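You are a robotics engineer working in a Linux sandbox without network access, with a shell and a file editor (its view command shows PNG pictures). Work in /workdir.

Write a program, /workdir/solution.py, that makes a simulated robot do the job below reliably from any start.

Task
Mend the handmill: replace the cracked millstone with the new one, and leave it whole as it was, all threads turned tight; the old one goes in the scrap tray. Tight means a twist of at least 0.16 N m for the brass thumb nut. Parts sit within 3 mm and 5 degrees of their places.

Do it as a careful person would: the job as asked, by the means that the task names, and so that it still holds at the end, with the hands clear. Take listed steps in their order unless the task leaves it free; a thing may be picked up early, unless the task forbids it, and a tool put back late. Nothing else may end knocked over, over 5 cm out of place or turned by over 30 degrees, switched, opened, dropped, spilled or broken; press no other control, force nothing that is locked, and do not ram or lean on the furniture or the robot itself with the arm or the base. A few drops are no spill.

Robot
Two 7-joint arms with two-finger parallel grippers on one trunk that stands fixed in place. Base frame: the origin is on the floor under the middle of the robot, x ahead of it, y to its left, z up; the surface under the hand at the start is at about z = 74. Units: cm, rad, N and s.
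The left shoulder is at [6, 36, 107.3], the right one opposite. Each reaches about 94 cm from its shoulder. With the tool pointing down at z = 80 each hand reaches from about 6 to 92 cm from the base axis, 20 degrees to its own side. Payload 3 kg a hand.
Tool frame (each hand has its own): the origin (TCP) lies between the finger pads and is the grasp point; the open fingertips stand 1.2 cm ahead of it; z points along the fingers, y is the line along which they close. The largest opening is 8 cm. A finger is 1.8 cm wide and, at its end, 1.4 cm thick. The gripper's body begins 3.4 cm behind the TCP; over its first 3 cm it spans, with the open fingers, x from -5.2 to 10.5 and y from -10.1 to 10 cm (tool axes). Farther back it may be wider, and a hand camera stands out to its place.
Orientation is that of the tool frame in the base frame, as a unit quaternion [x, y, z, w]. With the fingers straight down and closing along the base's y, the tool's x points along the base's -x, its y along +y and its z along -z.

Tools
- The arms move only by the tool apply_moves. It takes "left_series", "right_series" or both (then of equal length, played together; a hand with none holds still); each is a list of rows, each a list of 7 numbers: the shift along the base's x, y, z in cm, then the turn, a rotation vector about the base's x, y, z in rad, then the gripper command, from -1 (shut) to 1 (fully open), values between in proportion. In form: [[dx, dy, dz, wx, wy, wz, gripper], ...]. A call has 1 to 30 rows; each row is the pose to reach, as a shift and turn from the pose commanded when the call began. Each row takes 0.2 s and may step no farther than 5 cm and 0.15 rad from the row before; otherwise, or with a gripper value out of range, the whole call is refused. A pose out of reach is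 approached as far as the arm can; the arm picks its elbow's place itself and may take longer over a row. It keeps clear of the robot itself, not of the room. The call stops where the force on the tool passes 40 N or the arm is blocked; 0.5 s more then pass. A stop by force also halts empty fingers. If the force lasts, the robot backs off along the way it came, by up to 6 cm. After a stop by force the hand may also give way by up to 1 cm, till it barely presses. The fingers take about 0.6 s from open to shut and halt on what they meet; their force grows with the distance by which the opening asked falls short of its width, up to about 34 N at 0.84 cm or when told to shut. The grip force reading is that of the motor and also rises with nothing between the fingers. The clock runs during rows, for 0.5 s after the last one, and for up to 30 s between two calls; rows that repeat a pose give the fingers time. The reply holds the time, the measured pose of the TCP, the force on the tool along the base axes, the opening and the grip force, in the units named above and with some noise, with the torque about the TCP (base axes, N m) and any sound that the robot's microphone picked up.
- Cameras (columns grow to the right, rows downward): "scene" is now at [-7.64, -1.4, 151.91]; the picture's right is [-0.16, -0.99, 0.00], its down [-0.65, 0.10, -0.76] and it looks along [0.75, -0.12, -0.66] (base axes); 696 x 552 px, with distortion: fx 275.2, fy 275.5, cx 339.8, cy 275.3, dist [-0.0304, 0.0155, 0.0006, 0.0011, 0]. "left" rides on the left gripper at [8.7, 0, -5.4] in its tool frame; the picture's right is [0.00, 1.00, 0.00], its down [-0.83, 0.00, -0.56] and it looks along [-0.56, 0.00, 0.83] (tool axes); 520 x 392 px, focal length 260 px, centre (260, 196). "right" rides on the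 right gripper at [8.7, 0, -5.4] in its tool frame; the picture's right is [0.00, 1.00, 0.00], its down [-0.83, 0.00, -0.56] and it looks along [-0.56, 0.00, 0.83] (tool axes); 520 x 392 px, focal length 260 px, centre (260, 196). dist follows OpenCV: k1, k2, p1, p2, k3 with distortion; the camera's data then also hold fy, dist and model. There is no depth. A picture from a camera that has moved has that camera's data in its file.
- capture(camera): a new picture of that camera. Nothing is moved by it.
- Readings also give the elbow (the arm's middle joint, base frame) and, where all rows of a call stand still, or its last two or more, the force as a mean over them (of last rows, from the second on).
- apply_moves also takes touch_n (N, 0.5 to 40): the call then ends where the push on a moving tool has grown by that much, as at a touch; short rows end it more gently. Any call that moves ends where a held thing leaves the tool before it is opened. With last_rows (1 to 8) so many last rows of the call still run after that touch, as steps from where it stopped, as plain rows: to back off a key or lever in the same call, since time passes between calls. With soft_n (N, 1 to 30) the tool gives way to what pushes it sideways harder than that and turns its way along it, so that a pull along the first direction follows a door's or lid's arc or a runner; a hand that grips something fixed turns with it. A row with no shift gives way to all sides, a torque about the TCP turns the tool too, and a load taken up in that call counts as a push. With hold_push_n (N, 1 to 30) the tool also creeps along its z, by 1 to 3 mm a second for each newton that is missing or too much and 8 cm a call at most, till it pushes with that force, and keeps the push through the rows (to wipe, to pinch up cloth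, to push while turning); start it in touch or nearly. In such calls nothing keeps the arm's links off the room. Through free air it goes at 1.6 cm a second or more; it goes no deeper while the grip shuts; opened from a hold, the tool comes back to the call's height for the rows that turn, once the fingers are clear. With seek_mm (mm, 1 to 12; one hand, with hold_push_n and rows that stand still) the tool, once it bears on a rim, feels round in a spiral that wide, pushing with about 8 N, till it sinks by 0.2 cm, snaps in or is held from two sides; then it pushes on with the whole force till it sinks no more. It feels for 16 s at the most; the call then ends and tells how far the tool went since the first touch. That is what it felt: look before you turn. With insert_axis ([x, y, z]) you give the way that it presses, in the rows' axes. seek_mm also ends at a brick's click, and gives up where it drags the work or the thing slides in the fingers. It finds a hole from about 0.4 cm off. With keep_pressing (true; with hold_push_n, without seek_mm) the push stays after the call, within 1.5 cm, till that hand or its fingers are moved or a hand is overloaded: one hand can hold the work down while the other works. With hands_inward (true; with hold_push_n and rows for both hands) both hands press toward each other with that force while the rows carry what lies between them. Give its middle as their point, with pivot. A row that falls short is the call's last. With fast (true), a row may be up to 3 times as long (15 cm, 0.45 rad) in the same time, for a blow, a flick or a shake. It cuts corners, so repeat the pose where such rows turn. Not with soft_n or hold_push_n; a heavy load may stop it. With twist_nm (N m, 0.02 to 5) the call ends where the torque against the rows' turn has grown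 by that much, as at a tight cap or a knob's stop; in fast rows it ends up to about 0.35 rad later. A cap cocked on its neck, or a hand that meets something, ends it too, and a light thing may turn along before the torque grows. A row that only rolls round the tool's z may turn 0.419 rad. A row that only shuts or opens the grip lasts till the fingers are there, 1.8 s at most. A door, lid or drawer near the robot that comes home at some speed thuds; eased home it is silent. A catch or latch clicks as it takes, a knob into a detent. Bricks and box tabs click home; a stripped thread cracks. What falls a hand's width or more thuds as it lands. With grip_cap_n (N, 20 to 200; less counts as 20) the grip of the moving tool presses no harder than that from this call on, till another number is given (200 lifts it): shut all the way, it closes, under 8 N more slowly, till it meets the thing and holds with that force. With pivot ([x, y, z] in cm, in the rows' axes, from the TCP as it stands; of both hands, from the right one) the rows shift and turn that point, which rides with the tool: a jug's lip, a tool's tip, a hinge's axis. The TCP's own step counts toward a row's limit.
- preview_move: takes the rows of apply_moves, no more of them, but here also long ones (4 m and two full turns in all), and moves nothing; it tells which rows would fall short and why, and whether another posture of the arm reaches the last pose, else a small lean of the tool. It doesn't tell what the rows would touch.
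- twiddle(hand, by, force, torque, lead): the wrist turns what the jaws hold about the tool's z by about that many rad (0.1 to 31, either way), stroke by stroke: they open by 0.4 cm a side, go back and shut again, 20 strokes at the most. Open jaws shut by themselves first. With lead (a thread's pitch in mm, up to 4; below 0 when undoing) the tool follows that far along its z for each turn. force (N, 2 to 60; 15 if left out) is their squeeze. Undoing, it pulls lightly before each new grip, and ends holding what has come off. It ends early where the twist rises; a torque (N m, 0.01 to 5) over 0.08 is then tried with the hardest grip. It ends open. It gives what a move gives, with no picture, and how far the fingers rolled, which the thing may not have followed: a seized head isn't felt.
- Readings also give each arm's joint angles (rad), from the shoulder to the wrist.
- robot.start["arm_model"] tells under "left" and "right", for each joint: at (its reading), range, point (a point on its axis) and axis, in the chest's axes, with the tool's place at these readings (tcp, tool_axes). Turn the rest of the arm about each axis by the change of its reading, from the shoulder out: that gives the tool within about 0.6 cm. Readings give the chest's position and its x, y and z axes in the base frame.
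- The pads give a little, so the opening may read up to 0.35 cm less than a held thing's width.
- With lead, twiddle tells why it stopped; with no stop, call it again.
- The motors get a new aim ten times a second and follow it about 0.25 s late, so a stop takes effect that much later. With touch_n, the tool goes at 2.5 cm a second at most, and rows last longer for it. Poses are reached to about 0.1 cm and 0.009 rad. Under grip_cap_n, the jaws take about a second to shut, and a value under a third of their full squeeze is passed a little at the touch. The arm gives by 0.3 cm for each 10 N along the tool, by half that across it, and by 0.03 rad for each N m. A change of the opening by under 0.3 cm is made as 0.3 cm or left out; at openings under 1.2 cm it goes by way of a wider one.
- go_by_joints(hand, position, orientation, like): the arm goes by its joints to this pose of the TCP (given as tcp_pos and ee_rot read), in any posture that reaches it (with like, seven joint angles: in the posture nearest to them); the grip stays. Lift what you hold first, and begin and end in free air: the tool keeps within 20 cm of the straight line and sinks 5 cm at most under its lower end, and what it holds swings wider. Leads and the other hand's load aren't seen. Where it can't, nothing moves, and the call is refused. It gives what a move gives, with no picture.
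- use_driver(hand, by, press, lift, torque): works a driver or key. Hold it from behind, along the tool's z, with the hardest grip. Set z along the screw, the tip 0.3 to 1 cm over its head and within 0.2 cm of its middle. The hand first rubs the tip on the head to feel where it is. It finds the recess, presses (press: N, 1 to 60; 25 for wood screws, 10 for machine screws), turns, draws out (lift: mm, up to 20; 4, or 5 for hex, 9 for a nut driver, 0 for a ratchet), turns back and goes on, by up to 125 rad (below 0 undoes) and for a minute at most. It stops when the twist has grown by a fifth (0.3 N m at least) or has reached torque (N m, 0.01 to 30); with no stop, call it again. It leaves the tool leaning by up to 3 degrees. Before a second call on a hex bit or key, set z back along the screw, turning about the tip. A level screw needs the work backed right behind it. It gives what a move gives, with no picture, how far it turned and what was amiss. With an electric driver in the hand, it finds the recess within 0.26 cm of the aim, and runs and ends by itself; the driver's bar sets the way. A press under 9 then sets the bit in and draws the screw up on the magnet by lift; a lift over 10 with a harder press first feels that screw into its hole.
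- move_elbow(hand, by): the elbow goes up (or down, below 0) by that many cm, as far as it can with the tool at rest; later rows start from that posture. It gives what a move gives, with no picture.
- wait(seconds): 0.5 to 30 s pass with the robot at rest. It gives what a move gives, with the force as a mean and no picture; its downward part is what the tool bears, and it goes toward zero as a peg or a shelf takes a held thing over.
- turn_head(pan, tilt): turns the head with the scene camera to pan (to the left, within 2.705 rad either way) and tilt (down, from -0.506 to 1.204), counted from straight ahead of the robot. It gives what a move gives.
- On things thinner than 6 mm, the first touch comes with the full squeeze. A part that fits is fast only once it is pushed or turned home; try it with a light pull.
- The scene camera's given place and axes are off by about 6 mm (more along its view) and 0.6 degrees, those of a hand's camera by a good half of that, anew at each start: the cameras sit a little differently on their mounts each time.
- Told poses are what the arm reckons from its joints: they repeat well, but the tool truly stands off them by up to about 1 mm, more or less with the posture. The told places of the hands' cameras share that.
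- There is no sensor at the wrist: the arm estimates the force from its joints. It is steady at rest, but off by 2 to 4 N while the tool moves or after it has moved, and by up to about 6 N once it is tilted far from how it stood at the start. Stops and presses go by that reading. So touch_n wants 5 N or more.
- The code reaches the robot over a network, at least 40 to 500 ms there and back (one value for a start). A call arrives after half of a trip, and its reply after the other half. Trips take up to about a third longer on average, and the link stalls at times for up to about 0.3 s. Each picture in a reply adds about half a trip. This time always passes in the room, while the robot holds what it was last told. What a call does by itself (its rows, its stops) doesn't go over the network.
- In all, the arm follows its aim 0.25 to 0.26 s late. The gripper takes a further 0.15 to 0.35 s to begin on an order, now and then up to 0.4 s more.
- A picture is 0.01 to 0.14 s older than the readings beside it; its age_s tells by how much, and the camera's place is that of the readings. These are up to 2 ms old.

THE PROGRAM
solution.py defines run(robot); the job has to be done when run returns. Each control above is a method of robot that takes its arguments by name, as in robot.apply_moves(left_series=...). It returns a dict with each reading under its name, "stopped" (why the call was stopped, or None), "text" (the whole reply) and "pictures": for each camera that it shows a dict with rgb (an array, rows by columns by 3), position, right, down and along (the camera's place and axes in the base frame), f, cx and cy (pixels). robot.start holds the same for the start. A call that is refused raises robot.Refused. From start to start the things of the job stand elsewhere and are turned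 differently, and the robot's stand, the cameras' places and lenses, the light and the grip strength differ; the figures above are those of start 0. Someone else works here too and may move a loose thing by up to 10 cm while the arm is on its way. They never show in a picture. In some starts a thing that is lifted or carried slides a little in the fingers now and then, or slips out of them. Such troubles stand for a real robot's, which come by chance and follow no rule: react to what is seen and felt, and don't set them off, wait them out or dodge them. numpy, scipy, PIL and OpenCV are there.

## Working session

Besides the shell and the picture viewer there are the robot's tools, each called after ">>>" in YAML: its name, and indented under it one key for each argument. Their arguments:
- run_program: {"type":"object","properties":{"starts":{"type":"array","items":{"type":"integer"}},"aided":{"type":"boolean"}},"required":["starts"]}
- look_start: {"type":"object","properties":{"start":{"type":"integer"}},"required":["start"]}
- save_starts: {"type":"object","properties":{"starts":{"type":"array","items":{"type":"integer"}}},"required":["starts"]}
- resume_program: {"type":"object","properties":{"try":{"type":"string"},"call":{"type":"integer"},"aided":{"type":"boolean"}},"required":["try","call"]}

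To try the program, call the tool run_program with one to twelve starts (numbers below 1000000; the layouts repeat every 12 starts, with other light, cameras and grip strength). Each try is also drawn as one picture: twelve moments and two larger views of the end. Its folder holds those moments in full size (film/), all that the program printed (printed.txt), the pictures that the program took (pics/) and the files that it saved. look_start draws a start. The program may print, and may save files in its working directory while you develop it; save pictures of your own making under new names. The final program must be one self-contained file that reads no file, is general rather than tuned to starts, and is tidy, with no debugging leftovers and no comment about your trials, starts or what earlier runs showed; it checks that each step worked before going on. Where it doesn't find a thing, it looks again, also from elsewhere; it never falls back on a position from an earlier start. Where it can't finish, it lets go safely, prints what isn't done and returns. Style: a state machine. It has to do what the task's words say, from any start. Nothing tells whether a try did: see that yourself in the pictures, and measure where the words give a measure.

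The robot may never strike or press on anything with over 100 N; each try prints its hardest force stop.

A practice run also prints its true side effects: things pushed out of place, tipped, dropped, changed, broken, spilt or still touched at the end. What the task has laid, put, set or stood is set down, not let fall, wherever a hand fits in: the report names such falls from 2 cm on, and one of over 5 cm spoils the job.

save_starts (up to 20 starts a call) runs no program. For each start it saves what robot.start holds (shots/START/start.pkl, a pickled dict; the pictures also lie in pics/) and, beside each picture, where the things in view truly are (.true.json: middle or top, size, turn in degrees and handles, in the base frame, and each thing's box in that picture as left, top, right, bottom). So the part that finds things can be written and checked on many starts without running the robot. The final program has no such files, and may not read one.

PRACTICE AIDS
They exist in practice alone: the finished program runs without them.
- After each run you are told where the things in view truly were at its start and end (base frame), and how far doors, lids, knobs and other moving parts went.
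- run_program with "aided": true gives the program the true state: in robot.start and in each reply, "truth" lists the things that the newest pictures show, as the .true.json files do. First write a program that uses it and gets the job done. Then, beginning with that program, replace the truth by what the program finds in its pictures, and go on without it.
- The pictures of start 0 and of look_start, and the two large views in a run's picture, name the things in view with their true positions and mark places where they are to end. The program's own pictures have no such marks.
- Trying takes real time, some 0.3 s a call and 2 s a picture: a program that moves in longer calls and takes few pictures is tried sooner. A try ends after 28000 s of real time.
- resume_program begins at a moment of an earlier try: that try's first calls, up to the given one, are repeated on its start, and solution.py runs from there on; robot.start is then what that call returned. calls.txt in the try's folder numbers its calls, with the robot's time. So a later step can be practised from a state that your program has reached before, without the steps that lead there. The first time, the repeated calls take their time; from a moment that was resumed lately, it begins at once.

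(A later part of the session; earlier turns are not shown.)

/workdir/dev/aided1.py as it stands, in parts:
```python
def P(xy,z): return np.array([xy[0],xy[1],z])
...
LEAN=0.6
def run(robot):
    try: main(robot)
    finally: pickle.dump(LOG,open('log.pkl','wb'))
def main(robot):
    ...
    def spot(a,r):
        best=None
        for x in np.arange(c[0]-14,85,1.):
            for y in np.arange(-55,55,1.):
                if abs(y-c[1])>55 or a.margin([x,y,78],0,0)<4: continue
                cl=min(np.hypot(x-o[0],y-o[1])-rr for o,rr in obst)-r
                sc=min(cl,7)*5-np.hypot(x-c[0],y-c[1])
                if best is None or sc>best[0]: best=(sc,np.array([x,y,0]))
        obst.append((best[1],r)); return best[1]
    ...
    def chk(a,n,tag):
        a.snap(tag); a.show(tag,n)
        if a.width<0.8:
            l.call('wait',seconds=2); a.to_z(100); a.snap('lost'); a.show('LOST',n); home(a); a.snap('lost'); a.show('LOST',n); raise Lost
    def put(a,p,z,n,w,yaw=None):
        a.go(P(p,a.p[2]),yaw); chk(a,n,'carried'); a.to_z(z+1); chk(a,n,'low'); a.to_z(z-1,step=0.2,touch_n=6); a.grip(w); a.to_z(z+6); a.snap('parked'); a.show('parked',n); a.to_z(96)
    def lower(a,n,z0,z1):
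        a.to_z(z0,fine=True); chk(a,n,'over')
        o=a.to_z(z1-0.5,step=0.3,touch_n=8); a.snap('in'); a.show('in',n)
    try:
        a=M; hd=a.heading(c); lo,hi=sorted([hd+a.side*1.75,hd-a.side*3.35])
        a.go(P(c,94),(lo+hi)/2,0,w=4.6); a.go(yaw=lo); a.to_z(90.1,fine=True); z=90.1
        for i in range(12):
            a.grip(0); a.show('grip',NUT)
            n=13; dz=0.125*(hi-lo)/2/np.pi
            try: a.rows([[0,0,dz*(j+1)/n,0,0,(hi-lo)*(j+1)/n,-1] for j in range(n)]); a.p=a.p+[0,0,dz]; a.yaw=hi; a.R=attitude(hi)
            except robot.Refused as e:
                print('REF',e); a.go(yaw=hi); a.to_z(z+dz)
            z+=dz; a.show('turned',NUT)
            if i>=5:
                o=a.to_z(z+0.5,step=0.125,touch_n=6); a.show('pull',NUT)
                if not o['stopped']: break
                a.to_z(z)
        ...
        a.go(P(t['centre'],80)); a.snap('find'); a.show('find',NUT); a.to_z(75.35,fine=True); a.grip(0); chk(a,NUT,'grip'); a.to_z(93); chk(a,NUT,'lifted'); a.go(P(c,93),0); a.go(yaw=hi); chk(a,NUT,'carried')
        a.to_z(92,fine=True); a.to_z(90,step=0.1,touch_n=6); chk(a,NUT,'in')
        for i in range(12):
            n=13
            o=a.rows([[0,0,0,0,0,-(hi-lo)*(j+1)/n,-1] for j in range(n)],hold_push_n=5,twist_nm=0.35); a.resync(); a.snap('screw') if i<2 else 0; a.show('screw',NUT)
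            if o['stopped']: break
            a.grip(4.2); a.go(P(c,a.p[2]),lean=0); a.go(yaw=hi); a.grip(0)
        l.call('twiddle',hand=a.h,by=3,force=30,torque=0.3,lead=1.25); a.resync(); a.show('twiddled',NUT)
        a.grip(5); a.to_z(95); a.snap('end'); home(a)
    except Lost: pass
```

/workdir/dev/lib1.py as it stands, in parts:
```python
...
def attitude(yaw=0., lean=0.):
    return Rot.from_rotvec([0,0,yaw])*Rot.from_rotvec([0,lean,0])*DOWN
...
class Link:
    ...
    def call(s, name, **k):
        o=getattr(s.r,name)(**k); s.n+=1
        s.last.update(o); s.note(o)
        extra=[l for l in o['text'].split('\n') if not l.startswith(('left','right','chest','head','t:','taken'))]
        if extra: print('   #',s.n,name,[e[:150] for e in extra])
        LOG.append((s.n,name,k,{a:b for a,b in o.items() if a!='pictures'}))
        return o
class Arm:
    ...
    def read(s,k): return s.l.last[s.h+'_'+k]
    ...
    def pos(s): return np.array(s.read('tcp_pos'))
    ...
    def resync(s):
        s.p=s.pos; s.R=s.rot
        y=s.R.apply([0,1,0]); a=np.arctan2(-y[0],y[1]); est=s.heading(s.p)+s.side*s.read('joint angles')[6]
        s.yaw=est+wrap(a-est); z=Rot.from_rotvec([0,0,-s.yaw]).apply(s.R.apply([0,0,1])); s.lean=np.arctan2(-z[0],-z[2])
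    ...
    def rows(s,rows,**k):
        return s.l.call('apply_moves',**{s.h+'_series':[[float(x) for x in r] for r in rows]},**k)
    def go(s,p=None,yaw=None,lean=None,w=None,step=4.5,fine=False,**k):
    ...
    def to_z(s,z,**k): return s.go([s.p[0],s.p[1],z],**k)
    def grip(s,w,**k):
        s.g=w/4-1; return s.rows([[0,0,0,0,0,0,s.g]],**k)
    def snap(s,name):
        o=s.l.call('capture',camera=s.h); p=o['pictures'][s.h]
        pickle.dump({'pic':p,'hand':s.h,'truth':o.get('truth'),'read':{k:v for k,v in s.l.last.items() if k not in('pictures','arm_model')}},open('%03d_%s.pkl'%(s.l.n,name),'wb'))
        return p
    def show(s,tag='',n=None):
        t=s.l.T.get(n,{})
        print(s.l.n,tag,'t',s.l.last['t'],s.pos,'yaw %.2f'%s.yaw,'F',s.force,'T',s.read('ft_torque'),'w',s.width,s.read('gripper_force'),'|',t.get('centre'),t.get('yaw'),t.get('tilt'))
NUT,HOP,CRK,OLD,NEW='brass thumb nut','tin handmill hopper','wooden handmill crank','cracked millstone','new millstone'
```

```bash
cd /workdir; cat > dev/pr.sh <<'EOF'
#!/bin/bash
grep -v "as much as was asked" $1/printed.txt | sed 's/  */ /g' | cut -c1-${2:-190}
EOF
chmod +x dev/pr.sh; dev/pr.sh runs/007_start7 | sed -n '20,95p' | sed 's/ T \[[^]]*\]//'
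```

```text
66 pull t 115.8 [77.98 5.04 91.38] yaw 1.34 F [-1.2 -1.9 0.9] w 3.13 36.1 | [78.0, 5.0, 91.0] 88.0 0
68 lifted t 116.6 [78. 5.05 93.01] yaw 1.34 F [-1.6 -1. 1.7] w 3.13 35.8 | [78.0, 5.0, 92.6] 88.0 0
70 carried t 119.6 [81.93 37.02 93.01] yaw 0.01 F [-0.7 -2. 0.9] w 3.13 35.9 | [81.9, 37.1, 92.6] 12.0 0
72 low t 121.2 [82.03 37.07 76.26] yaw 0.01 F [-2.2 -1.4 0.4] w 3.13 35.5 | [82.0, 37.1, 75.9] 12.0 0
76 parked t 125.6 [81.93 37.04 81.21] yaw 0.01 F [ 0.1 -1.4 0.9] w 5.03 0.1 | [81.9, 37.1, 74.8] 12.0 0
 fine 2 [ 0.05 -0.03 -0.01] [0. 0.002 0.004]
84 grip t 133.2 [77.93 5.04 88.24] yaw 0.00 F [-1.6 -1.8 2.1] w 1.77 36.3 | [78.0, 5.0, 85.8] -90.0 0
86 lifted t 135.0 [77.95 5.02 97. ] yaw 0.00 F [-0.4 -1.8 0.5] w 1.77 36.1 | [78.0, 5.0, 94.6] -90.0 1
88 carried t 137.6 [67.91 43.03 97.02] yaw 0.00 F [-0.7 -2.5 -0.4] w 1.77 35.9 | [68.0, 43.0, 94.6] -90.0 0
90 low t 139.0 [67.98 43.01 80.46] yaw 0.00 F [-1.2 -2.1 1.1] w 1.77 36.3 | [68.0, 43.0, 78.0] -90.0 1
94 parked t 143.4 [67.91 42.99 85.36] yaw 0.00 F [ 0.1 -1.2 1.7] w 3.47 0.0 | [68.0, 43.0, 77.0] -90.0 0
 fine 2 [ 0.01 0.07 -0.13] [-0.006 -0.004 0.004]
105 grip t 154.3 [77.99 -3.05 87.46] yaw 0.00 F [ 0.3 -0.6 0.1] w 2.01 36.2 | [78.0, 2.1, 85.0] -90.0 0
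107 lifted t 156.4 [77.95 -3.04 97.5 ] yaw 0.00 F [ 0.5 -1.3 0.1] w 2.01 35.5 | [78.0, 2.1, 95.0] -90.0 0
109 carried t 159.5 [ 79.01 -55.01 97.61] yaw 0.00 F [ 0.3 -0.5 0.1] w 2.01 35.8 | [79.1, -49.9, 95.1] -90.0 0
111 low t 161.0 [ 79.07 -54.98 81.38] yaw 0.00 F [-0.7 -1.5 0.6] w 2.01 36.0 | [79.1, -49.9, 78.9] -90.0 0
115 parked t 165.4 [ 79.03 -55. 86.15] yaw 0.00 F [ 0.5 -0.8 0.1] w 3.98 0.1 | [79.1, -49.9, 77.7] -90.0 0
123 at t 178.3 [77.41 4.97 82.84] yaw 3.14 F [ 1.2 -0.5 1.3] w 7.0 0.1 | [78.0, 5.0, 81.2] -90.0 0
125 grip t 180.0 [77.39 4.95 82.83] yaw 3.14 F [-1.2 -2.5 2.6] w 4.59 36.1 | [78.0, 5.0, 81.2] -90.0 0
127 lifted t 183.3 [77.43 4.93 95.44] yaw 3.14 F [-0.4 -0.5 -6.5] w 4.59 35.7 | [78.1, 5.0, 93.8] -90.0 0
129 carried t 185.3 [ 72.84 -24.51 95.45] yaw 3.14 F [ 0.3 -0.6 -4.8] w 4.59 36.0 | [73.5, -24.4, 93.8] -90.0 0
131 low t 186.8 [ 72.88 -24.48 79.2 ] yaw 3.14 F [-0.2 -0.6 -5.3] w 4.59 36.2 | [73.5, -24.4, 77.5] -90.0 0
135 parked t 190.9 [ 72.82 -24.56 84.3 ] yaw 3.14 F [-0.1 -2.1 1.1] w 7.0 0.0 | [73.5, -24.5, 76.6] -90.0 0
144 new t 205.4 [69.31 23.92 84.95] yaw -2.43 F [-1.6 -2.5 -0.7] w 7.51 0.1 | [71.6, 25.9, 76.2] -49.0 0
149 grip t 210.2 [71.13 25.52 77.86] yaw -2.43 F [-2.6 -2.5 -1. ] w 4.59 36.0 | [71.6, 25.9, 76.2] -49.0 0
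151 lifted t 211.8 [71.1 25.55 95.38] yaw -2.43 F [-1.8 -1.4 -5.9] w 4.59 36.0 | [71.6, 25.9, 93.8] -49.0 0
153 carried t 213.7 [77.41 5.04 95.43] yaw -3.14 F [-1.3 -1.2 -5.3] w 4.59 36.3 | [78.0, 5.0, 93.8] -90.0 0
 fine 1 [-0.03 0.03 0. ] [-0.004 -0.003 -0.001]
157 over t 216.1 [77.43 4.97 94.6 ] yaw -3.14 F [-2.3 -0.7 -6.6] w 4.59 35.9 | [78.0, 5.0, 92.9] -90.0 0
160 in t 225.8 [77.42 4.98 82.86] yaw -3.14 F [-2.9 -0.6 -3. ] w 4.59 35.9 | [78.0, 5.0, 81.2] -90.0 0
164 fitted t 229.2 [73.01 4.98 96.94] yaw -3.14 F [-1.4 -0.9 -0.3] w 7.0 0.1 | [78.0, 5.0, 81.2] -90.0 0
171 find t 240.2 [ 79.09 -54.92 84.99] yaw 0.00 F [ 0.1 -1.8 0.5] w 5.0 0.1 | [79.1, -49.9, 77.7] -90.0 0
 fine 2 [-0.1 0.04 -0.04] [-0.008 0. 0.002]
177 grip t 245.1 [ 79.18 -54.97 80.22] yaw 0.00 F [-0.5 -0.7 1. ] w 2.01 35.8 | [79.1, -49.9, 77.8] -90.0 0
179 lifted t 246.6 [ 79.2 -55.01 97.47] yaw 0.00 F [-0.7 -0.5 -0.3] w 2.01 35.9 | [79.1, -49.9, 94.9] -90.0 0
181 carried t 249.6 [78.11 -3.07 97.57] yaw 0.00 F [ 0. -1.2 0.7] w 2.01 35.8 | [78.0, 2.1, 95.1] -90.0 0
 fine 2 [0.02 0.04 0.03] [-0.006 0. 0.002]
188 over t 253.9 [78.08 -3.14 90.17] yaw 0.00 F [0.5 0.4 0.8] w 2.01 36.6 | [77.9, 2.0, 87.7] -90.0 0
190 in t 257.0 [78.08 -3.17 87.42] yaw 0.00 F [ 0.8 -1.3 2. ] w 2.01 35.9 | [77.9, 2.0, 85.0] -90.0 0
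193 fitted t 259.0 [78.06 -3.16 94.97] yaw 0.00 F [ 1. -1.1 1. ] w 3.98 0.0 | [77.9, 2.0, 84.9] -90.0 0
198 find t 265.6 [67.95 42.92 84.05] yaw 0.00 F [-1.7 -1. 1.2] w 4.01 0.1 | [68.0, 43.0, 77.0] -90.0 0
 fine 2 [ 0. -0.01 -0.02] [ 0.004 0.002 -0.002]
204 grip t 270.1 [68. 43.01 79.41] yaw 0.00 F [-1. -0.8 2. ] w 1.8 35.9 | [68.0, 43.0, 77.0] -90.0 0
206 lifted t 272.3 [68.1 43.06 96.92] yaw 0.00 F [-0.1 -0.7 -0.2] w 1.8 36.0 | [68.1, 43.0, 94.5] -90.0 0
208 carried t 275.6 [78.04 5.08 97.24] yaw 0.00 F [-1.5 -2.2 0.2] w 1.8 35.9 | [78.0, 5.1, 94.8] -90.0 0
 fine 2 [ 0.02 0. -0.03] [ 0.004 0.002 -0.002]
212 over t 278.8 [77.98 5. 96.03] yaw 0.00 F [-1.2 -2. 1. ] w 1.8 36.4 | [78.0, 5.0, 93.6] -90.0 0
214 in t 285.0 [78.06 5.03 88.19] yaw 0.00 F [-5.4 -1.3 6.1] w 1.8 36.2 | [78.1, 5.0, 85.8] -90.0 0
217 fitted t 287.8 [77.94 5.04 94.98] yaw 0.00 F [-0.5 -0.8 1.3] w 3.5 0.1 | [78.1, 5.0, 85.8] -90.0 0
221 find t 291.7 [81.87 37.15 80.05] yaw 0.00 F [ 0.2 -1.7 1.8] w 5.0 0.0 | [81.9, 37.1, 74.8] 12.0 0
 fine 2 [ 0.02 -0.04 0.03] [ 0.002 0. -0.002]
227 grip t 296.7 [81.86 37.14 75.3 ] yaw 0.00 F [-1. -1.9 2.3] w 3.13 36.0 | [81.9, 37.1, 74.9] 12.0 1
229 lifted t 298.2 [81.84 37.11 92.9 ] yaw 0.00 F [-1.8 -0.8 1. ] w 3.13 35.6 | [81.9, 37.1, 92.5] 12.0 1
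232 carried t 301.9 [77.97 4.95 92.96] yaw 1.34 F [ 0.4 -2. 1. ] w 3.13 36.4 | [78.0, 5.0, 92.5] 88.0 1
 fine 2 [0.05 0. 0.02] [ 0. 0.003 -0.001]
238 in t 308.0 [77.96 4.92 90.95] yaw 1.34 F [-1.4 -2.3 2.8] w 3.13 36.0 | [78.0, 5.0, 90.5] 88.0 0
240 screw t 312.2 [78.03 4.94 90.84] yaw -3.76 F [ 2.4 -2.3 3.4] w 3.13 35.5 | [78.0, 5.0, 90.4] 156.0 0
247 screw t 324.8 [77.96 5.01 90.53] yaw -3.75 F [-2.2 -1.1 2.9] w 3.09 35.8 | [78.0, 5.0, 90.3] -136.0 0
253 screw t 336.3 [77.97 5.02 90.22] yaw -3.76 F [-1.2 -1.2 5.2] w 3.2 36.3 | [78.0, 5.0, 90.2] -69.0 0
259 screw t 348.8 [77.98 5. 89.91] yaw -3.76 F [-2.4 -2.1 4.3] w 3.2 36.5 | [78.0, 5.0, 90.1] -1.0 0
265 screw t 361.4 [77.95 5.02 89.66] yaw -3.76 F [-5.2 -1. 4.1] w 3.2 36.1 | [78.0, 5.0, 90.0] 66.0 0
271 screw t 372.9 [77.97 5.02 89.44] yaw -3.75 F [-8. 0.6 5.3] w 3.2 36.4 | [78.0, 5.0, 89.9] 134.0 0
277 screw t 386.0 [78.01 4.95 89.14] yaw -3.76 F [-7. -0.6 5.1] w 3.2 36.2 | [78.0, 5.0, 89.8] -159.0 0
283 screw t 398.4 [78.09 5. 88.62] yaw -3.76 F [-4.6 -3.2 3.6] w 1.73 35.1 | [78.0, 5.0, 89.8] -170.0 0
289 screw t 411.7 [78.04 5.03 88.23] yaw -3.75 F [-1.5 -1.2 4.2] w 1.73 36.3 | [78.0, 5.0, 89.8] -170.0 0
295 screw t 425.3 [77.97 4.99 88. ] yaw -3.76 F [-1.8 -3. 4.6] w 1.77 36.3 | [78.0, 5.0, 89.8] -170.0 0
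301 screw t 436.5 [78.04 4.99 87.82] yaw -3.76 F [-0.4 -1.9 4.9] w 1.77 35.7 | [78.0, 5.0, 89.8] -170.0 0
307 screw t 448.2 [77.99 4.95 87.6 ] yaw -3.76 F [-2.4 -0.1 3.1] w 1.77 36.1 | [78.0, 5.0, 89.8] -170.0 0
 # 313 twiddle ['fingers rolled: 3.002', 'strokes: 2']
313 twiddled t 468.7 [77.93 4.94 87.45] yaw -1.65 F [ 0.1 -1.5 -0.3] w 2.89 0.2 | [78.0, 5.0, 89.8] -170.0 0
```

View /workdir/runs/007_start7/film.png

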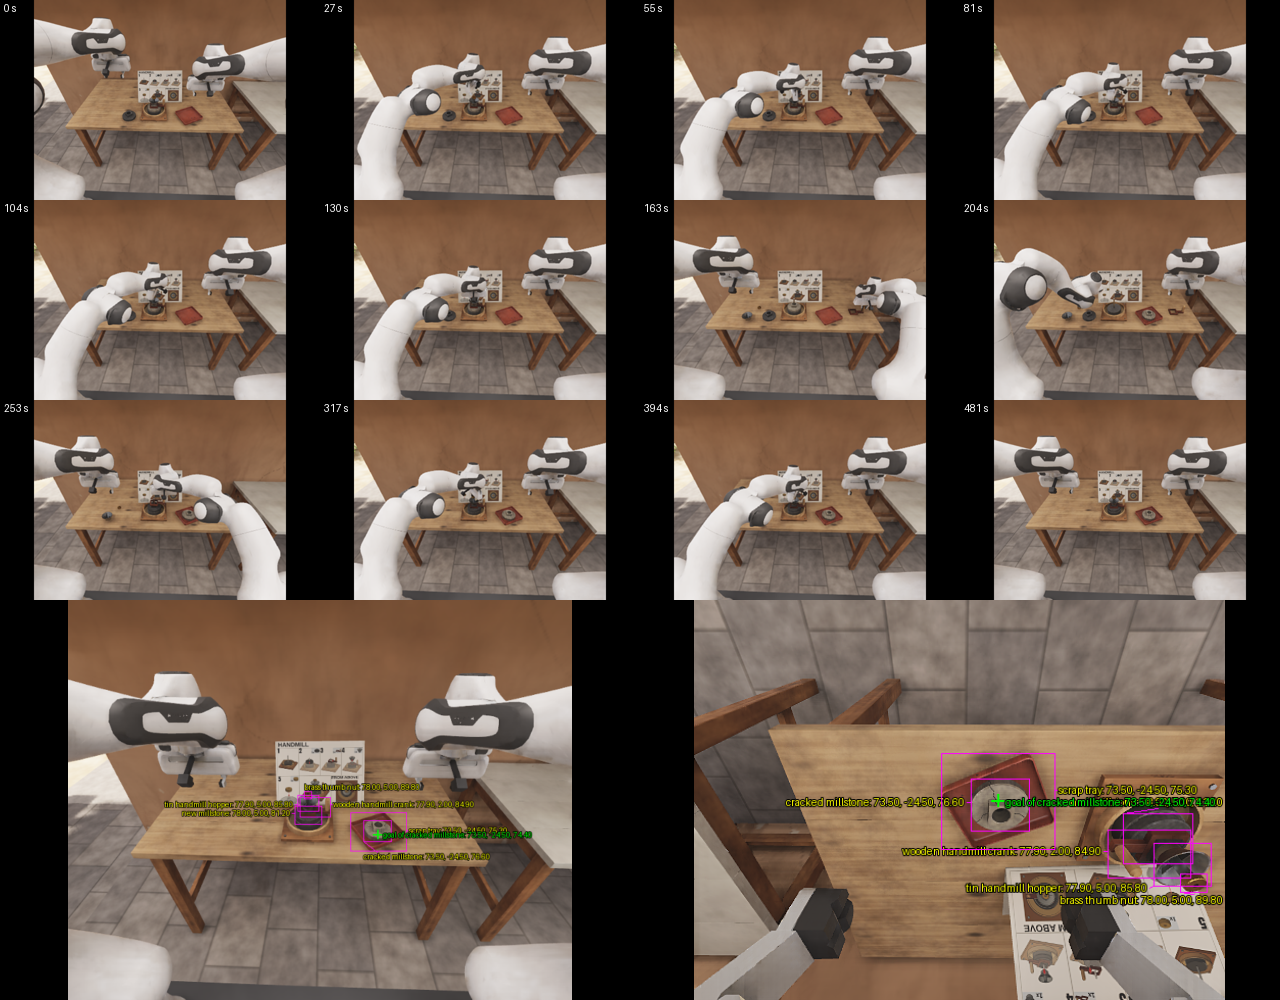

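```bash
cd /workdir && python3 - <<'EOF'
s=open('dev/aided1.py').read()
i=s.index("        for i in range(12):\n            n=13\n            o=a.rows([[0,0,0,0,0,-(hi-lo)")
j=s.index("        a.grip(5); a.to_z(95); a.snap('end')")
s=s[:i]+"""        z=a.pos[2]-0.08; a.to_z(z)
        for i in range(6):
            n=13; dz=-0.125*(hi-lo)/2/np.pi
            o=a.rows([[0,0,dz*(j+1)/n,0,0,-(hi-lo)*(j+1)/n,-1] for j in range(n)]); a.p=a.p+[0,0,dz]; a.yaw=lo; a.R=attitude(lo); z+=dz; a.show('screw',NUT)
            if i<1:
                o=a.to_z(z+0.6,step=0.125,touch_n=6); a.show('pull %s'%bool(o['stopped']),NUT); a.to_z(z)
            a.grip(4.2)
            if i==0: z+=0.08; a.to_z(z)
            a.go(yaw=hi); a.grip(0)
        for i in range(2):
            l.call('twiddle',hand=a.h,by=16 if i==0 else 0.5,force=25,torque=0.3,lead=1.25); a.resync(); a.snap('tight'); a.show('twiddled',NUT); print(T[HOP])
"""+s[j:]
s=s.replace("a.go(P(p,a.p[2]),yaw); chk(a,n,'carried')","a.go(P(p,a.p[2]),yaw,step=2.5); chk(a,n,'carried')")
s=s.replace("np.arange(c[0]-14,85,1.)","np.arange(c[0]-8,85,1.)")
s=s.replace("def run(robot):","np.set_printoptions(suppress=True)\ndef run(robot):")
open('dev/aided1.py','w').write(s)
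EOF
cat dev/lib1.py dev/aided1.py > solution.py; cat >> solution.py <<'EOF'
_run=run
def run(robot):
    import sys
    so=sys.stdout; sys.stdout=open('out.txt','w')
    try: _run(robot)
    finally: sys.stdout.close(); sys.stdout=so
EOF
sed -i 's#$1/printed.txt#$1/out.txt#' dev/pr.sh
```

```text
(no output)
```

>>> run_program:
  starts: [0,1,2,3,4,5]
  aided: true

```text
start 0: the program ran to its end; ended at 503 s after 277 calls; force stops 1, the hardest at 40 N; side effects: none; picture: runs/008_start0/film.png
truly, at the start (base frame, cm): new millstone middle [83.9, 13.8, 76.2], turned 167.0 degrees; wooden handmill crank middle [73.0, -8.0, 84.9], turned -90.0 degrees; tin handmill hopper middle [73.0, -5.0, 85.8], turned -90.0 degrees; brass thumb nut middle [73.0, -5.0, 89.7], turned -90.0 degrees; cracked millstone middle [73.0, -5.0, 81.2], turned -90.0 degrees; scrap top [73.4, -29.3, 74.4], turned -84.0 degrees; scrap tray middle [73.4, -29.3, 75.3], turned -84.0 degrees
truly, at the end (base frame, cm): new millstone middle [73.0, -4.9, 81.2], turned 180.0 degrees; wooden handmill crank middle [72.9, -7.9, 84.9], turned -90.0 degrees; tin handmill hopper middle [73.0, -5.0, 85.8], turned -90.0 degrees; brass thumb nut middle [73.0, -5.0, 89.7], turned 74.0 degrees; cracked millstone middle [73.4, -29.3, 76.6], turned -90.0 degrees; scrap top [73.4, -29.3, 74.4], turned -84.0 degrees; scrap tray middle [73.4, -29.3, 75.3], turned -84.0 degrees

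start 1: the program ran to its end; ended at 438 s after 271 calls; force stops 0; side effects: none; picture: runs/008_start1/film.png
truly, at the start (base frame, cm): new millstone middle [75.7, 37.1, 76.2], turned 8.0 degrees; wooden handmill crank middle [73.0, 7.0, 84.9], turned -90.0 degrees; tin handmill hopper middle [73.0, 10.0, 85.8], turned -90.0 degrees; brass thumb nut middle [73.0, 10.0, 89.7], turned -90.0 degrees; cracked millstone middle [73.0, 10.0, 81.2], turned -90.0 degrees; scrap top [81.2, -20.4, 74.4], turned -95.0 degrees
truly, at the end (base frame, cm): new millstone middle [73.1, 9.9, 81.2], turned 0.0 degrees; wooden handmill crank middle [73.0, 6.9, 84.9], turned -90.0 degrees; tin handmill hopper middle [73.0, 10.0, 85.8], turned -90.0 degrees; brass thumb nut middle [73.0, 10.0, 89.7], turned 49.0 degrees; cracked millstone middle [81.3, -20.4, 76.6], turned -90.0 degrees; scrap top [81.2, -20.4, 74.4], turned -95.0 degrees

start 2: the program ran to its end; ended at 503 s after 272 calls; force stops 0; side effects: none; picture: runs/008_start2/film.png
truly, at the start (base frame, cm): new millstone middle [65.1, 21.5, 76.2], turned 154.0 degrees; wooden handmill crank middle [73.0, -3.0, 84.9], turned -90.0 degrees; tin handmill hopper middle [73.0, 0.0, 85.8], turned -90.0 degrees; brass thumb nut middle [73.0, 0.0, 89.7], turned -90.0 degrees; cracked millstone middle [73.0, 0.0, 81.2], turned -90.0 degrees; scrap top [76.7, -25.0, 74.4], turned -117.0 degrees; scrap tray middle [76.7, -25.0, 75.3], turned -117.0 degrees
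truly, at the end (base frame, cm): new millstone middle [73.1, 0.0, 81.2], turned 180.0 degrees; wooden handmill crank middle [73.0, -3.0, 84.9], turned -90.0 degrees; tin handmill hopper middle [73.0, 0.0, 85.8], turned -90.0 degrees; brass thumb nut middle [73.0, 0.0, 89.7], turned 81.0 degrees; cracked millstone middle [76.8, -24.9, 76.6], turned -90.0 degrees; scrap top [76.7, -25.0, 74.4], turned -117.0 degrees

start 3: the program ran to its end; ended at 172 s after 95 calls; force stops 1, the hardest at 101 N; side effects: none; picture: runs/008_start3/film.png
truly, at the start (base frame, cm): new millstone middle [73.1, 25.9, 76.2], turned -154.0 degrees; wooden handmill crank middle [73.0, -3.0, 84.9], turned -90.0 degrees; tin handmill hopper middle [73.0, 0.0, 85.8], turned -90.0 degrees; brass thumb nut middle [73.0, 0.0, 89.7], turned -90.0 degrees; cracked millstone middle [73.0, 0.0, 81.2], turned -90.0 degrees; scrap top [78.0, -21.7, 74.4], turned -87.0 degrees; scrap tray middle [78.0, -21.7, 75.3], turned -87.0 degrees
truly, at the end (base frame, cm): new millstone middle [73.1, 25.9, 76.2], turned -154.0 degrees; wooden handmill crank middle [73.0, -3.0, 84.9], turned -90.0 degrees; tin handmill hopper middle [80.7, -45.0, 77.0], turned -91.0 degrees; brass thumb nut middle [65.1, -38.0, 74.8], turned -135.0 degrees; cracked millstone middle [73.0, 0.0, 81.2], turned -90.0 degrees; scrap top [78.0, -21.7, 74.4], turned -87.0 degrees

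start 4: the program ran to its end; ended at 316 s after 223 calls; force stops 4, the hardest at 48 N; side effects: none; picture: runs/008_start4/film.png
truly, at the start (base frame, cm): new millstone middle [67.0, 22.8, 76.2], turned -60.0 degrees; wooden handmill crank middle [73.0, -3.0, 84.9], turned -90.0 degrees; tin handmill hopper middle [73.0, 0.0, 85.8], turned -90.0 degrees; brass thumb nut middle [73.0, 0.0, 89.7], turned -90.0 degrees; cracked millstone middle [73.0, 0.0, 81.2], turned -90.0 degrees; scrap top [70.7, -30.0, 74.4], turned -89.0 degrees; scrap tray middle [70.7, -30.0, 75.3], turned -89.0 degrees
truly, at the end (base frame, cm): new millstone middle [73.0, 0.1, 81.2], turned -90.0 degrees; wooden handmill crank middle [73.1, -2.9, 84.9], turned -88.0 degrees; tin handmill hopper middle [73.0, 0.0, 85.8], turned -89.0 degrees; brass thumb nut middle [79.0, -16.7, 74.8], turned -114.0 degrees; cracked millstone middle [71.6, -28.6, 76.6], turned -84.0 degrees; scrap top [73.6, -28.3, 74.4], turned -81.0 degrees; scrap tray middle [73.6, -28.3, 75.3], turned -81.0 degrees

start 5: the program ran to its end; ended at 335 s after 207 calls; force stops 1, the hardest at 40 N; side effects: none; picture: runs/008_start5/film.png
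truly, at the start (base frame, cm): new millstone middle [78.3, 10.0, 76.2], turned 59.0 degrees; wooden handmill crank middle [73.0, -13.0, 84.9], turned -90.0 degrees; tin handmill hopper middle [73.0, -10.0, 85.8], turned -90.0 degrees; brass thumb nut middle [73.0, -10.0, 89.7], turned -90.0 degrees; cracked millstone middle [73.0, -10.0, 81.2], turned -90.0 degrees; scrap top [73.8, -40.4, 74.4], turned -94.0 degrees; scrap tray middle [73.8, -40.4, 75.3], turned -94.0 degrees
truly, at the end (base frame, cm): new millstone middle [73.0, -10.0, 81.2], turned 90.0 degrees; wooden handmill crank middle [73.0, -13.0, 84.9], turned -90.0 degrees; tin handmill hopper middle [59.3, -25.7, 77.0], turned -90.0 degrees; brass thumb nut middle [65.1, 10.9, 74.8], turned -84.0 degrees; cracked millstone middle [73.8, -40.4, 76.6], turned -90.0 degrees; scrap top [73.8, -40.4, 74.4], turned -94.0 degrees
```

```bash
cd /workdir; for D in runs/008*; do echo == $D; dev/pr.sh $D 220 | grep -E "#|LOST|SHORT|twiddled|pull [TF]"; done
```

```text
== runs/008_start0
 # 108 apply_moves ['stops so far: 1, the hardest at 40 N', 'stopped in row 4 (right hand): the force on the tool passed its limit at 40 N (the readings are from after the stop); the commanded pose is now the me']
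 # 111 apply_moves ['stops so far: 1, the hardest at 40 N']
 # 112 apply_moves ['stops so far: 1, the hardest at 40 N']
 # 114 apply_moves ['stops so far: 1, the hardest at 40 N']
 # 115 apply_moves ['stops so far: 1, the hardest at 40 N']
 # 116 apply_moves ['stops so far: 1, the hardest at 40 N']
 # 118 apply_moves ['stops so far: 1, the hardest at 40 N']
 # 119 apply_moves ['stops so far: 1, the hardest at 40 N']
 # 121 apply_moves ['stops so far: 1, the hardest at 40 N']
 # 122 apply_moves ['stops so far: 1, the hardest at 40 N']
 # 124 apply_moves ['stops so far: 1, the hardest at 40 N']
 # 126 apply_moves ['stops so far: 1, the hardest at 40 N']
 # 128 apply_moves ['stops so far: 1, the hardest at 40 N']
 # 131 apply_moves ['stops so far: 1, the hardest at 40 N']
 # 132 apply_moves ['stops so far: 1, the hardest at 40 N']
 # 134 apply_moves ['stops so far: 1, the hardest at 40 N']
 # 135 apply_moves ['stops so far: 1, the hardest at 40 N']
 # 136 apply_moves ['stops so far: 1, the hardest at 40 N']
 # 137 apply_moves ['stops so far: 1, the hardest at 40 N']
 # 139 apply_moves ['stops so far: 1, the hardest at 40 N']
 # 140 apply_moves ['stops so far: 1, the hardest at 40 N']
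 # 142 apply_moves ['stops so far: 1, the hardest at 40 N']
 # 144 apply_moves ['stops so far: 1, the hardest at 40 N']
 # 146 apply_moves ['stops so far: 1, the hardest at 40 N']
 # 147 apply_moves ['stops so far: 1, the hardest at 40 N']
 # 149 apply_moves ['stops so far: 1, the hardest at 40 N']
 # 151 apply_moves ['stops so far: 1, the hardest at 40 N']
 # 153 apply_moves ['stops so far: 1, the hardest at 40 N']
 # 154 apply_moves ['stops so far: 1, the hardest at 40 N']
 # 155 apply_moves ['stops so far: 1, the hardest at 40 N']
 # 156 apply_moves ['stops so far: 1, the hardest at 40 N']
 # 158 apply_moves ['stops so far: 1, the hardest at 40 N']
 # 161 apply_moves ['stops so far: 1, the hardest at 40 N']
 # 162 apply_moves ['stops so far: 1, the hardest at 40 N']
 # 163 apply_moves ['stops so far: 1, the hardest at 40 N']
 # 165 apply_moves ['stops so far: 1, the hardest at 40 N']
 # 166 apply_moves ['stops so far: 1, the hardest at 40 N']
 # 167 apply_moves ['stops so far: 1, the hardest at 40 N']
 # 168 apply_moves ['stops so far: 1, the hardest at 40 N']
 # 170 apply_moves ['stops so far: 1, the hardest at 40 N']
 # 172 apply_moves ['stops so far: 1, the hardest at 40 N']
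 # 173 apply_moves ['stops so far: 1, the hardest at 40 N']
 # 174 apply_moves ['stops so far: 1, the hardest at 40 N']
 # 175 apply_moves ['stops so far: 1, the hardest at 40 N']
 # 176 apply_moves ['stops so far: 1, the hardest at 40 N']
 # 178 apply_moves ['stops so far: 1, the hardest at 40 N']
 # 180 apply_moves ['stops so far: 1, the hardest at 40 N']
 # 182 apply_moves ['stops so far: 1, the hardest at 40 N']
 # 184 apply_moves ['stops so far: 1, the hardest at 40 N']
 # 185 apply_moves ['stops so far: 1, the hardest at 40 N']
 # 187 apply_moves ['stops so far: 1, the hardest at 40 N']
 # 189 apply_moves ['stops so far: 1, the hardest at 40 N']
 # 190 apply_moves ['stops so far: 1, the hardest at 40 N']
 # 192 apply_moves ['stops so far: 1, the hardest at 40 N']
 # 194 apply_moves ['stops so far: 1, the hardest at 40 N']
 # 196 apply_moves ['stops so far: 1, the hardest at 40 N']
 # 197 apply_moves ['stops so far: 1, the hardest at 40 N']
 # 198 apply_moves ['stops so far: 1, the hardest at 40 N']
 # 199 apply_moves ['stops so far: 1, the hardest at 40 N']
 # 200 apply_moves ['stops so far: 1, the hardest at 40 N']
 # 202 apply_moves ['stops so far: 1, the hardest at 40 N']
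 # 204 apply_moves ['stops so far: 1, the hardest at 40 N']
 # 206 apply_moves ['stops so far: 1, the hardest at 40 N']
 # 210 apply_moves ['stops so far: 1, the hardest at 40 N']
 # 211 apply_moves ['stops so far: 1, the hardest at 40 N']
 # 213 apply_moves ['stops so far: 1, the hardest at 40 N']
 # 215 apply_moves ['stops so far: 1, the hardest at 40 N']
 # 217 apply_moves ['stops so far: 1, the hardest at 40 N']
 # 218 apply_moves ['stops so far: 1, the hardest at 40 N']
 # 219 apply_moves ['stops so far: 1, the hardest at 40 N']
 # 220 apply_moves ['stops so far: 1, the hardest at 40 N']
 # 221 apply_moves ['stops so far: 1, the hardest at 40 N']
 # 223 apply_moves ['stops so far: 1, the hardest at 40 N']
 # 225 apply_moves ['stops so far: 1, the hardest at 40 N']
 # 226 apply_moves ['stops so far: 1, the hardest at 40 N']
 # 227 apply_moves ['stops so far: 1, the hardest at 40 N']
 # 229 apply_moves ['stops so far: 1, the hardest at 40 N']
 # 230 apply_moves ['stops so far: 1, the hardest at 40 N']
 # 231 apply_moves ['stops so far: 1, the hardest at 40 N']
 # 232 apply_moves ['stops so far: 1, the hardest at 40 N']
 # 235 apply_moves ['stops so far: 1, the hardest at 40 N']
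 # 236 apply_moves ['stops so far: 1, the hardest at 40 N']
237 pull True t 386.5 [72.97 -4.97 90.88] yaw -1.32 F [-0.2 3. 1.2] T [0.1, -0.27, 0.06] w 3.13 33.8 | [73.0, -5.0, 90.4] 143.0 0
 # 238 apply_moves ['stops so far: 1, the hardest at 40 N']
 # 239 apply_moves ['stops so far: 1, the hardest at 40 N']
 # 240 apply_moves ['stops so far: 1, the hardest at 40 N']
 # 241 apply_moves ['stops so far: 1, the hardest at 40 N']
 # 242 apply_moves ['stops so far: 1, the hardest at 40 N']
 # 243 apply_moves ['stops so far: 1, the hardest at 40 N']
 # 244 apply_moves ['stops so far: 1, the hardest at 40 N']
 # 245 apply_moves ['stops so far: 1, the hardest at 40 N']
 # 246 apply_moves ['stops so far: 1, the hardest at 40 N']
 # 247 apply_moves ['stops so far: 1, the hardest at 40 N']
 # 248 apply_moves ['stops so far: 1, the hardest at 40 N']
 # 249 apply_moves ['stops so far: 1, the hardest at 40 N']
 # 250 apply_moves ['stops so far: 1, the hardest at 40 N']
 # 251 apply_moves ['stops so far: 1, the hardest at 40 N']
 # 252 apply_moves ['stops so far: 1, the hardest at 40 N']
 # 253 apply_moves ['stops so far: 1, the hardest at 40 N']
 # 254 apply_moves ['stops so far: 1, the hardest at 40 N']
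 # 255 apply_moves ['stops so far: 1, the hardest at 40 N']
 # 256 apply_moves ['stops so far: 1, the hardest at 40 N']
 # 257 apply_moves ['stops so far: 1, the hardest at 40 N']
 # 258 apply_moves ['stops so far: 1, the hardest at 40 N']
 # 259 apply_moves ['stops so far: 1, the hardest at 40 N']
 # 260 apply_moves ['stops so far: 1, the hardest at 40 N']
 # 261 apply_moves ['stops so far: 1, the hardest at 40 N']
 # 262 apply_moves ['stops so far: 1, the hardest at 40 N']
 # 263 apply_moves ['stops so far: 1, the hardest at 40 N']
 # 264 apply_moves ['stops so far: 1, the hardest at 40 N']
 # 265 apply_moves ['stops so far: 1, the hardest at 40 N']
 # 266 apply_moves ['stops so far: 1, the hardest at 40 N']
 # 267 apply_moves ['stops so far: 1, the hardest at 40 N']
 # 268 apply_moves ['stops so far: 1, the hardest at 40 N']
 # 269 twiddle ['stops so far: 1, the hardest at 40 N', 'fingers rolled: 6.912', 'strokes: 4', 'stopped: the twist at the wrist rose to the torque asked for']
270 twiddled t 481.1 [72.97 -5.01 90.25] yaw 0.69 F [-0.4 1.4 -0.2] T [-0.1, -0.07, 0.04] w 4.84 0.1 | [73.0, -5.0, 89.7] 79.0 0
 # 271 twiddle ['stops so far: 1, the hardest at 40 N', 'fingers rolled: 0.017', 'strokes: 2', 'stopped: the twist at the wrist rose to the torque asked for']
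272 twiddled t 495.2 [72.98 -5.01 90.25] yaw 0.56 F [ 0.3 1.8 -0.1] T [-0.16, -0.03, 0.03] w 4.84 0.1 | [73.0, -5.0, 89.7] 74.0 0
 # 273 apply_moves ['stops so far: 1, the hardest at 40 N']
 # 274 apply_moves ['stops so far: 1, the hardest at 40 N']
 # 276 apply_moves ['stops so far: 1, the hardest at 40 N']
 # 277 apply_moves ['stops so far: 1, the hardest at 40 N']
== runs/008_start1
231 pull True t 333.0 [73. 9.99 90.91] yaw -3.72 F [-1.6 -1.8 -0.4] T [0.32, -0.18, 0.03] w 3.13 42.4 | [73.0, 10.0, 90.4] 118.0 0
 # 263 twiddle ['fingers rolled: 6.807', 'strokes: 4', 'stopped: the twist at the wrist rose to the torque asked for']
264 twiddled t 422.7 [72.98 10.02 90.26] yaw -1.68 F [ 0.6 -3. -0.4] T [0.44, -0.06, -0.01] w 4.87 0.0 | [73.0, 10.0, 89.7] 49.0 0
 # 265 twiddle ['fingers rolled: 0.506', 'strokes: 1']
266 twiddled t 430.3 [73.01 10.06 90.27] yaw -2.18 F [-0.6 -2.1 -0.5] T [0.34, -0.12, -0.17] w 4.84 0.2 | [73.0, 10.0, 89.7] 49.0 0
== runs/008_start2
232 pull True t 386.2 [72.99 -0.02 90.9 ] yaw -1.26 F [-1.2 0.6 -0.2] T [-0.07, -0.19, -0.1] w 3.12 43.6 | [73.0, 0.0, 90.4] 150.0 0
 # 264 twiddle ['fingers rolled: 6.65', 'strokes: 4', 'stopped: the twist at the wrist rose to the torque asked for']
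265 twiddled t 480.8 [73. -0.05 90.28] yaw 0.80 F [-2.4 -1. 1.2] T [0.1, -0.33, -0.15] w 4.84 0.1 | [73.0, 0.0, 89.7] 85.0 0
 # 266 twiddle ['fingers rolled: 0.017', 'strokes: 2', 'stopped: the twist at the wrist rose to the torque asked for']
267 twiddled t 495.0 [73.01 -0.05 90.29] yaw 0.68 F [-2.5 -0.8 2. ] T [0.06, -0.27, -0.15] w 4.84 0.0 | [73.0, 0.0, 89.7] 81.0 0
== runs/008_start3
 # 88 apply_moves ['stops so far: 1, the hardest at 101 N', 'stopped in row 4 (right hand): the force on the tool passed its limit at 101 N (the readings are from after the stop); the commanded pose is now the m']
 # 90 wait ['stops so far: 1, the hardest at 101 N']
 # 91 apply_moves ['stops so far: 1, the hardest at 101 N']
92 LOST t 167.1 [ 80.95 -44.96 100.02] yaw 0.00 F [-0.2 0. 0.4] T [-0.05, -0.01, -0.05] w 0.0 28.5 | [80.7, -45.0, 77.0] -91.0 0
 # 93 apply_moves ['stops so far: 1, the hardest at 101 N']
 # 94 apply_moves ['stops so far: 1, the hardest at 101 N']
95 LOST t 171.1 [ 52.03 -31.99 112.96] yaw 0.00 F [-1. 0.1 0.1] T [-0.11, -0.07, 0.04] w 8.0 0.0 | [80.7, -45.0, 77.0] -91.0 0
== runs/008_start4
 # 104 apply_moves ['stops so far: 1, the hardest at 48 N', 'stopped in row 4 (right hand): the force on the tool passed its limit at 48 N (the readings are from after the stop); the commanded pose is now the me']
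 # 107 apply_moves ['stops so far: 1, the hardest at 48 N']
 # 108 apply_moves ['stops so far: 1, the hardest at 48 N']
 # 110 apply_moves ['stops so far: 1, the hardest at 48 N']
 # 111 apply_moves ['stops so far: 1, the hardest at 48 N']
 # 112 apply_moves ['stops so far: 1, the hardest at 48 N']
 # 114 apply_moves ['stops so far: 1, the hardest at 48 N']
 # 115 apply_moves ['stops so far: 1, the hardest at 48 N']
 # 117 apply_moves ['stops so far: 1, the hardest at 48 N']
 # 118 apply_moves ['stops so far: 1, the hardest at 48 N']
 # 120 apply_moves ['stops so far: 1, the hardest at 48 N']
 # 122 apply_moves ['stops so far: 1, the hardest at 48 N']
 # 124 apply_moves ['stops so far: 1, the hardest at 48 N']
 # 127 apply_moves ['stops so far: 2, the hardest at 48 N', 'stopped in row 1 (right hand): the force on the tool passed its limit at 40 N (the readings are from after the stop); the commanded pose is now the me']
 # 128 apply_moves ['stops so far: 2, the hardest at 48 N']
 # 130 apply_moves ['stops so far: 2, the hardest at 48 N']
 # 131 apply_moves ['stops so far: 2, the hardest at 48 N']
 # 132 apply_moves ['stops so far: 2, the hardest at 48 N']
 # 133 apply_moves ['stops so far: 2, the hardest at 48 N']
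 # 135 apply_moves ['stops so far: 2, the hardest at 48 N']
 # 137 apply_moves ['stops so far: 2, the hardest at 48 N']
 # 139 apply_moves ['stops so far: 2, the hardest at 48 N']
 # 141 apply_moves ['stops so far: 2, the hardest at 48 N']
 # 142 apply_moves ['stops so far: 2, the hardest at 48 N']
 # 144 apply_moves ['stops so far: 2, the hardest at 48 N']
 # 146 apply_moves ['stops so far: 2, the hardest at 48 N']
 # 148 apply_moves ['stops so far: 2, the hardest at 48 N']
 # 149 apply_moves ['stops so far: 2, the hardest at 48 N']
 # 150 apply_moves ['stops so far: 2, the hardest at 48 N']
 # 151 apply_moves ['stops so far: 2, the hardest at 48 N']
 # 152 apply_moves ['stops so far: 2, the hardest at 48 N']
 # 154 apply_moves ['stops so far: 2, the hardest at 48 N']
 # 157 apply_moves ['stops so far: 2, the hardest at 48 N']
 # 158 apply_moves ['stops so far: 2, the hardest at 48 N']
 # 159 apply_moves ['stops so far: 2, the hardest at 48 N']
 # 161 apply_moves ['stops so far: 2, the hardest at 48 N']
 # 162 apply_moves ['stops so far: 2, the hardest at 48 N']
 # 163 apply_moves ['stops so far: 2, the hardest at 48 N']
 # 164 apply_moves ['stops so far: 2, the hardest at 48 N']
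 # 166 apply_moves ['stops so far: 2, the hardest at 48 N']
 # 168 apply_moves ['stops so far: 3, the hardest at 48 N', 'stopped in row 2 (right hand): the force on the tool passed its limit at 40 N (the readings are from after the stop); the commanded pose is now the me']
 # 169 apply_moves ['stops so far: 3, the hardest at 48 N']
 # 171 apply_moves ['stops so far: 3, the hardest at 48 N']
 # 173 apply_moves ['stops so far: 3, the hardest at 48 N']
 # 175 apply_moves ['stops so far: 3, the hardest at 48 N']
 # 177 apply_moves ['stops so far: 3, the hardest at 48 N']
 # 178 apply_moves ['stops so far: 3, the hardest at 48 N']
 # 179 apply_moves ['stops so far: 3, the hardest at 48 N']
 # 180 apply_moves ['stops so far: 3, the hardest at 48 N']
 # 181 apply_moves ['stops so far: 3, the hardest at 48 N']
 # 183 apply_moves ['stops so far: 3, the hardest at 48 N']
 # 185 apply_moves ['stops so far: 3, the hardest at 48 N']
 # 186 apply_moves ['stops so far: 3, the hardest at 48 N']
 # 188 apply_moves ['stops so far: 3, the hardest at 48 N']
 # 190 apply_moves ['stops so far: 3, the hardest at 48 N']
 # 192 apply_moves ['stops so far: 3, the hardest at 48 N']
 # 193 apply_moves ['stops so far: 3, the hardest at 48 N']
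 # 194 apply_moves ['stops so far: 3, the hardest at 48 N']
 # 195 apply_moves ['stops so far: 3, the hardest at 48 N']
 # 196 apply_moves ['stops so far: 3, the hardest at 48 N']
 # 198 apply_moves ['stops so far: 3, the hardest at 48 N']
 # 200 apply_moves ['stops so far: 3, the hardest at 48 N']
 # 202 apply_moves ['stops so far: 3, the hardest at 48 N']
 # 203 apply_moves ['stops so far: 3, the hardest at 48 N']
 # 204 apply_moves ['stops so far: 3, the hardest at 48 N']
 # 208 apply_moves ['stops so far: 3, the hardest at 48 N']
 # 209 apply_moves ['stops so far: 3, the hardest at 48 N']
 # 211 apply_moves ['stops so far: 3, the hardest at 48 N']
 # 213 apply_moves ['stops so far: 3, the hardest at 48 N']
 # 215 apply_moves ['stops so far: 4, the hardest at 48 N', 'stopped in row 2 (right hand): the force on the tool passed its limit at 44 N (the readings are from after the stop); the commanded pose is now the me']
 # 216 apply_moves ['stops so far: 4, the hardest at 48 N']
 # 218 wait ['stops so far: 4, the hardest at 48 N']
 # 219 apply_moves ['stops so far: 4, the hardest at 48 N']
220 LOST t 311.4 [ 79.23 -16.87 100.02] yaw -0.01 F [-1.4 1.1 -1.1] T [0.1, -0.06, -0.01] w 0.0 27.8 | [79.0, -16.7, 74.8] -114.0 0
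 # 221 apply_moves ['stops so far: 4, the hardest at 48 N']
 # 222 apply_moves ['stops so far: 4, the hardest at 48 N']
223 LOST t 315.4 [ 51.98 -32.01 113. ] yaw 0.00 F [-1.2 0.6 -0.1] T [-0.04, -0.22, -0.05] w 7.96 0.1 | [79.0, -16.7, 74.8] -114.0 0
== runs/008_start5
 # 112 apply_moves ['stops so far: 1, the hardest at 40 N', 'stopped in row 4 (right hand): the force on the tool passed its limit at 40 N (the readings are from after the stop); the commanded pose is now the me']
 # 115 apply_moves ['stops so far: 1, the hardest at 40 N']
 # 116 apply_moves ['stops so far: 1, the hardest at 40 N']
 # 118 apply_moves ['stops so far: 1, the hardest at 40 N']
 # 119 apply_moves ['stops so far: 1, the hardest at 40 N']
 # 120 apply_moves ['stops so far: 1, the hardest at 40 N']
 # 122 apply_moves ['stops so far: 1, the hardest at 40 N']
 # 123 apply_moves ['stops so far: 1, the hardest at 40 N']
 # 125 apply_moves ['stops so far: 1, the hardest at 40 N']
 # 126 apply_moves ['stops so far: 1, the hardest at 40 N']
 # 128 apply_moves ['stops so far: 1, the hardest at 40 N']
 # 130 apply_moves ['stops so far: 1, the hardest at 40 N']
 # 132 apply_moves ['stops so far: 1, the hardest at 40 N']
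 # 135 apply_moves ['stops so far: 1, the hardest at 40 N']
 # 136 apply_moves ['stops so far: 1, the hardest at 40 N']
 # 138 apply_moves ['stops so far: 1, the hardest at 40 N']
 # 139 apply_moves ['stops so far: 1, the hardest at 40 N']
 # 140 apply_moves ['stops so far: 1, the hardest at 40 N']
 # 141 apply_moves ['stops so far: 1, the hardest at 40 N']
 # 143 apply_moves ['stops so far: 1, the hardest at 40 N']
 # 144 apply_moves ['stops so far: 1, the hardest at 40 N']
 # 146 apply_moves ['stops so far: 1, the hardest at 40 N']
 # 148 apply_moves ['stops so far: 1, the hardest at 40 N']
 # 150 apply_moves ['stops so far: 1, the hardest at 40 N']
 # 151 apply_moves ['stops so far: 1, the hardest at 40 N']
 # 153 apply_moves ['stops so far: 1, the hardest at 40 N']
 # 155 apply_moves ['stops so far: 1, the hardest at 40 N']
 # 157 apply_moves ['stops so far: 1, the hardest at 40 N']
 # 158 apply_moves ['stops so far: 1, the hardest at 40 N']
 # 159 apply_moves ['stops so far: 1, the hardest at 40 N']
 # 160 apply_moves ['stops so far: 1, the hardest at 40 N']
 # 162 apply_moves ['stops so far: 1, the hardest at 40 N']
 # 165 apply_moves ['stops so far: 1, the hardest at 40 N']
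 # 166 apply_moves ['stops so far: 1, the hardest at 40 N']
 # 167 apply_moves ['stops so far: 1, the hardest at 40 N']
 # 169 apply_moves ['stops so far: 1, the hardest at 40 N']
 # 170 apply_moves ['stops so far: 1, the hardest at 40 N']
 # 171 apply_moves ['stops so far: 1, the hardest at 40 N']
 # 172 apply_moves ['stops so far: 1, the hardest at 40 N']
 # 174 apply_moves ['stops so far: 1, the hardest at 40 N']
 # 176 apply_moves ['stops so far: 1, the hardest at 40 N']
 SHORT right [-0.18 -0.04 -0.55] [-0.22, 1.033, 0.405, 1.222, -0.424, 0.963, 0.297]
 # 177 apply_moves ['stops so far: 1, the hardest at 40 N']
 # 179 apply_moves ['stops so far: 1, the hardest at 40 N']
 SHORT right [ 0.06 -0.01 0.57] [-0.251, 0.817, 0.473, 1.185, -0.358, 1.22, 0.265]
 # 181 apply_moves ['stops so far: 1, the hardest at 40 N']
 # 183 apply_moves ['stops so far: 1, the hardest at 40 N']
 # 185 apply_moves ['stops so far: 1, the hardest at 40 N']
 # 186 apply_moves ['stops so far: 1, the hardest at 40 N']
 # 187 apply_moves ['stops so far: 1, the hardest at 40 N']
 # 189 apply_moves ['stops so far: 1, the hardest at 40 N']
 # 191 apply_moves ['stops so far: 1, the hardest at 40 N']
 # 192 apply_moves ['stops so far: 1, the hardest at 40 N']
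 # 194 apply_moves ['stops so far: 1, the hardest at 40 N']
 # 196 apply_moves ['stops so far: 1, the hardest at 40 N']
 # 198 apply_moves ['stops so far: 1, the hardest at 40 N']
 # 199 apply_moves ['stops so far: 1, the hardest at 40 N']
 # 200 apply_moves ['stops so far: 1, the hardest at 40 N']
 # 202 wait ['stops so far: 1, the hardest at 40 N']
 # 203 apply_moves ['stops so far: 1, the hardest at 40 N']
204 LOST t 330.7 [ 64.93 -27.06 100.07] yaw 0.00 F [ 0.4 -0.4 0.7] T [0.16, -0.17, -0.01] w 0.0 24.0 | [59.3, -25.7, 77.0] -90.0 0
 # 205 apply_moves ['stops so far: 1, the hardest at 40 N']
 # 206 apply_moves ['stops so far: 1, the hardest at 40 N']
207 LOST t 334.1 [ 51.95 -32. 113.05] yaw 0.00 F [ 1.2 -0.3 -0.5] T [0.28, -0.12, 0.08] w 8.02 0.0 | [59.3, -25.7, 77.0] -90.0 0
```

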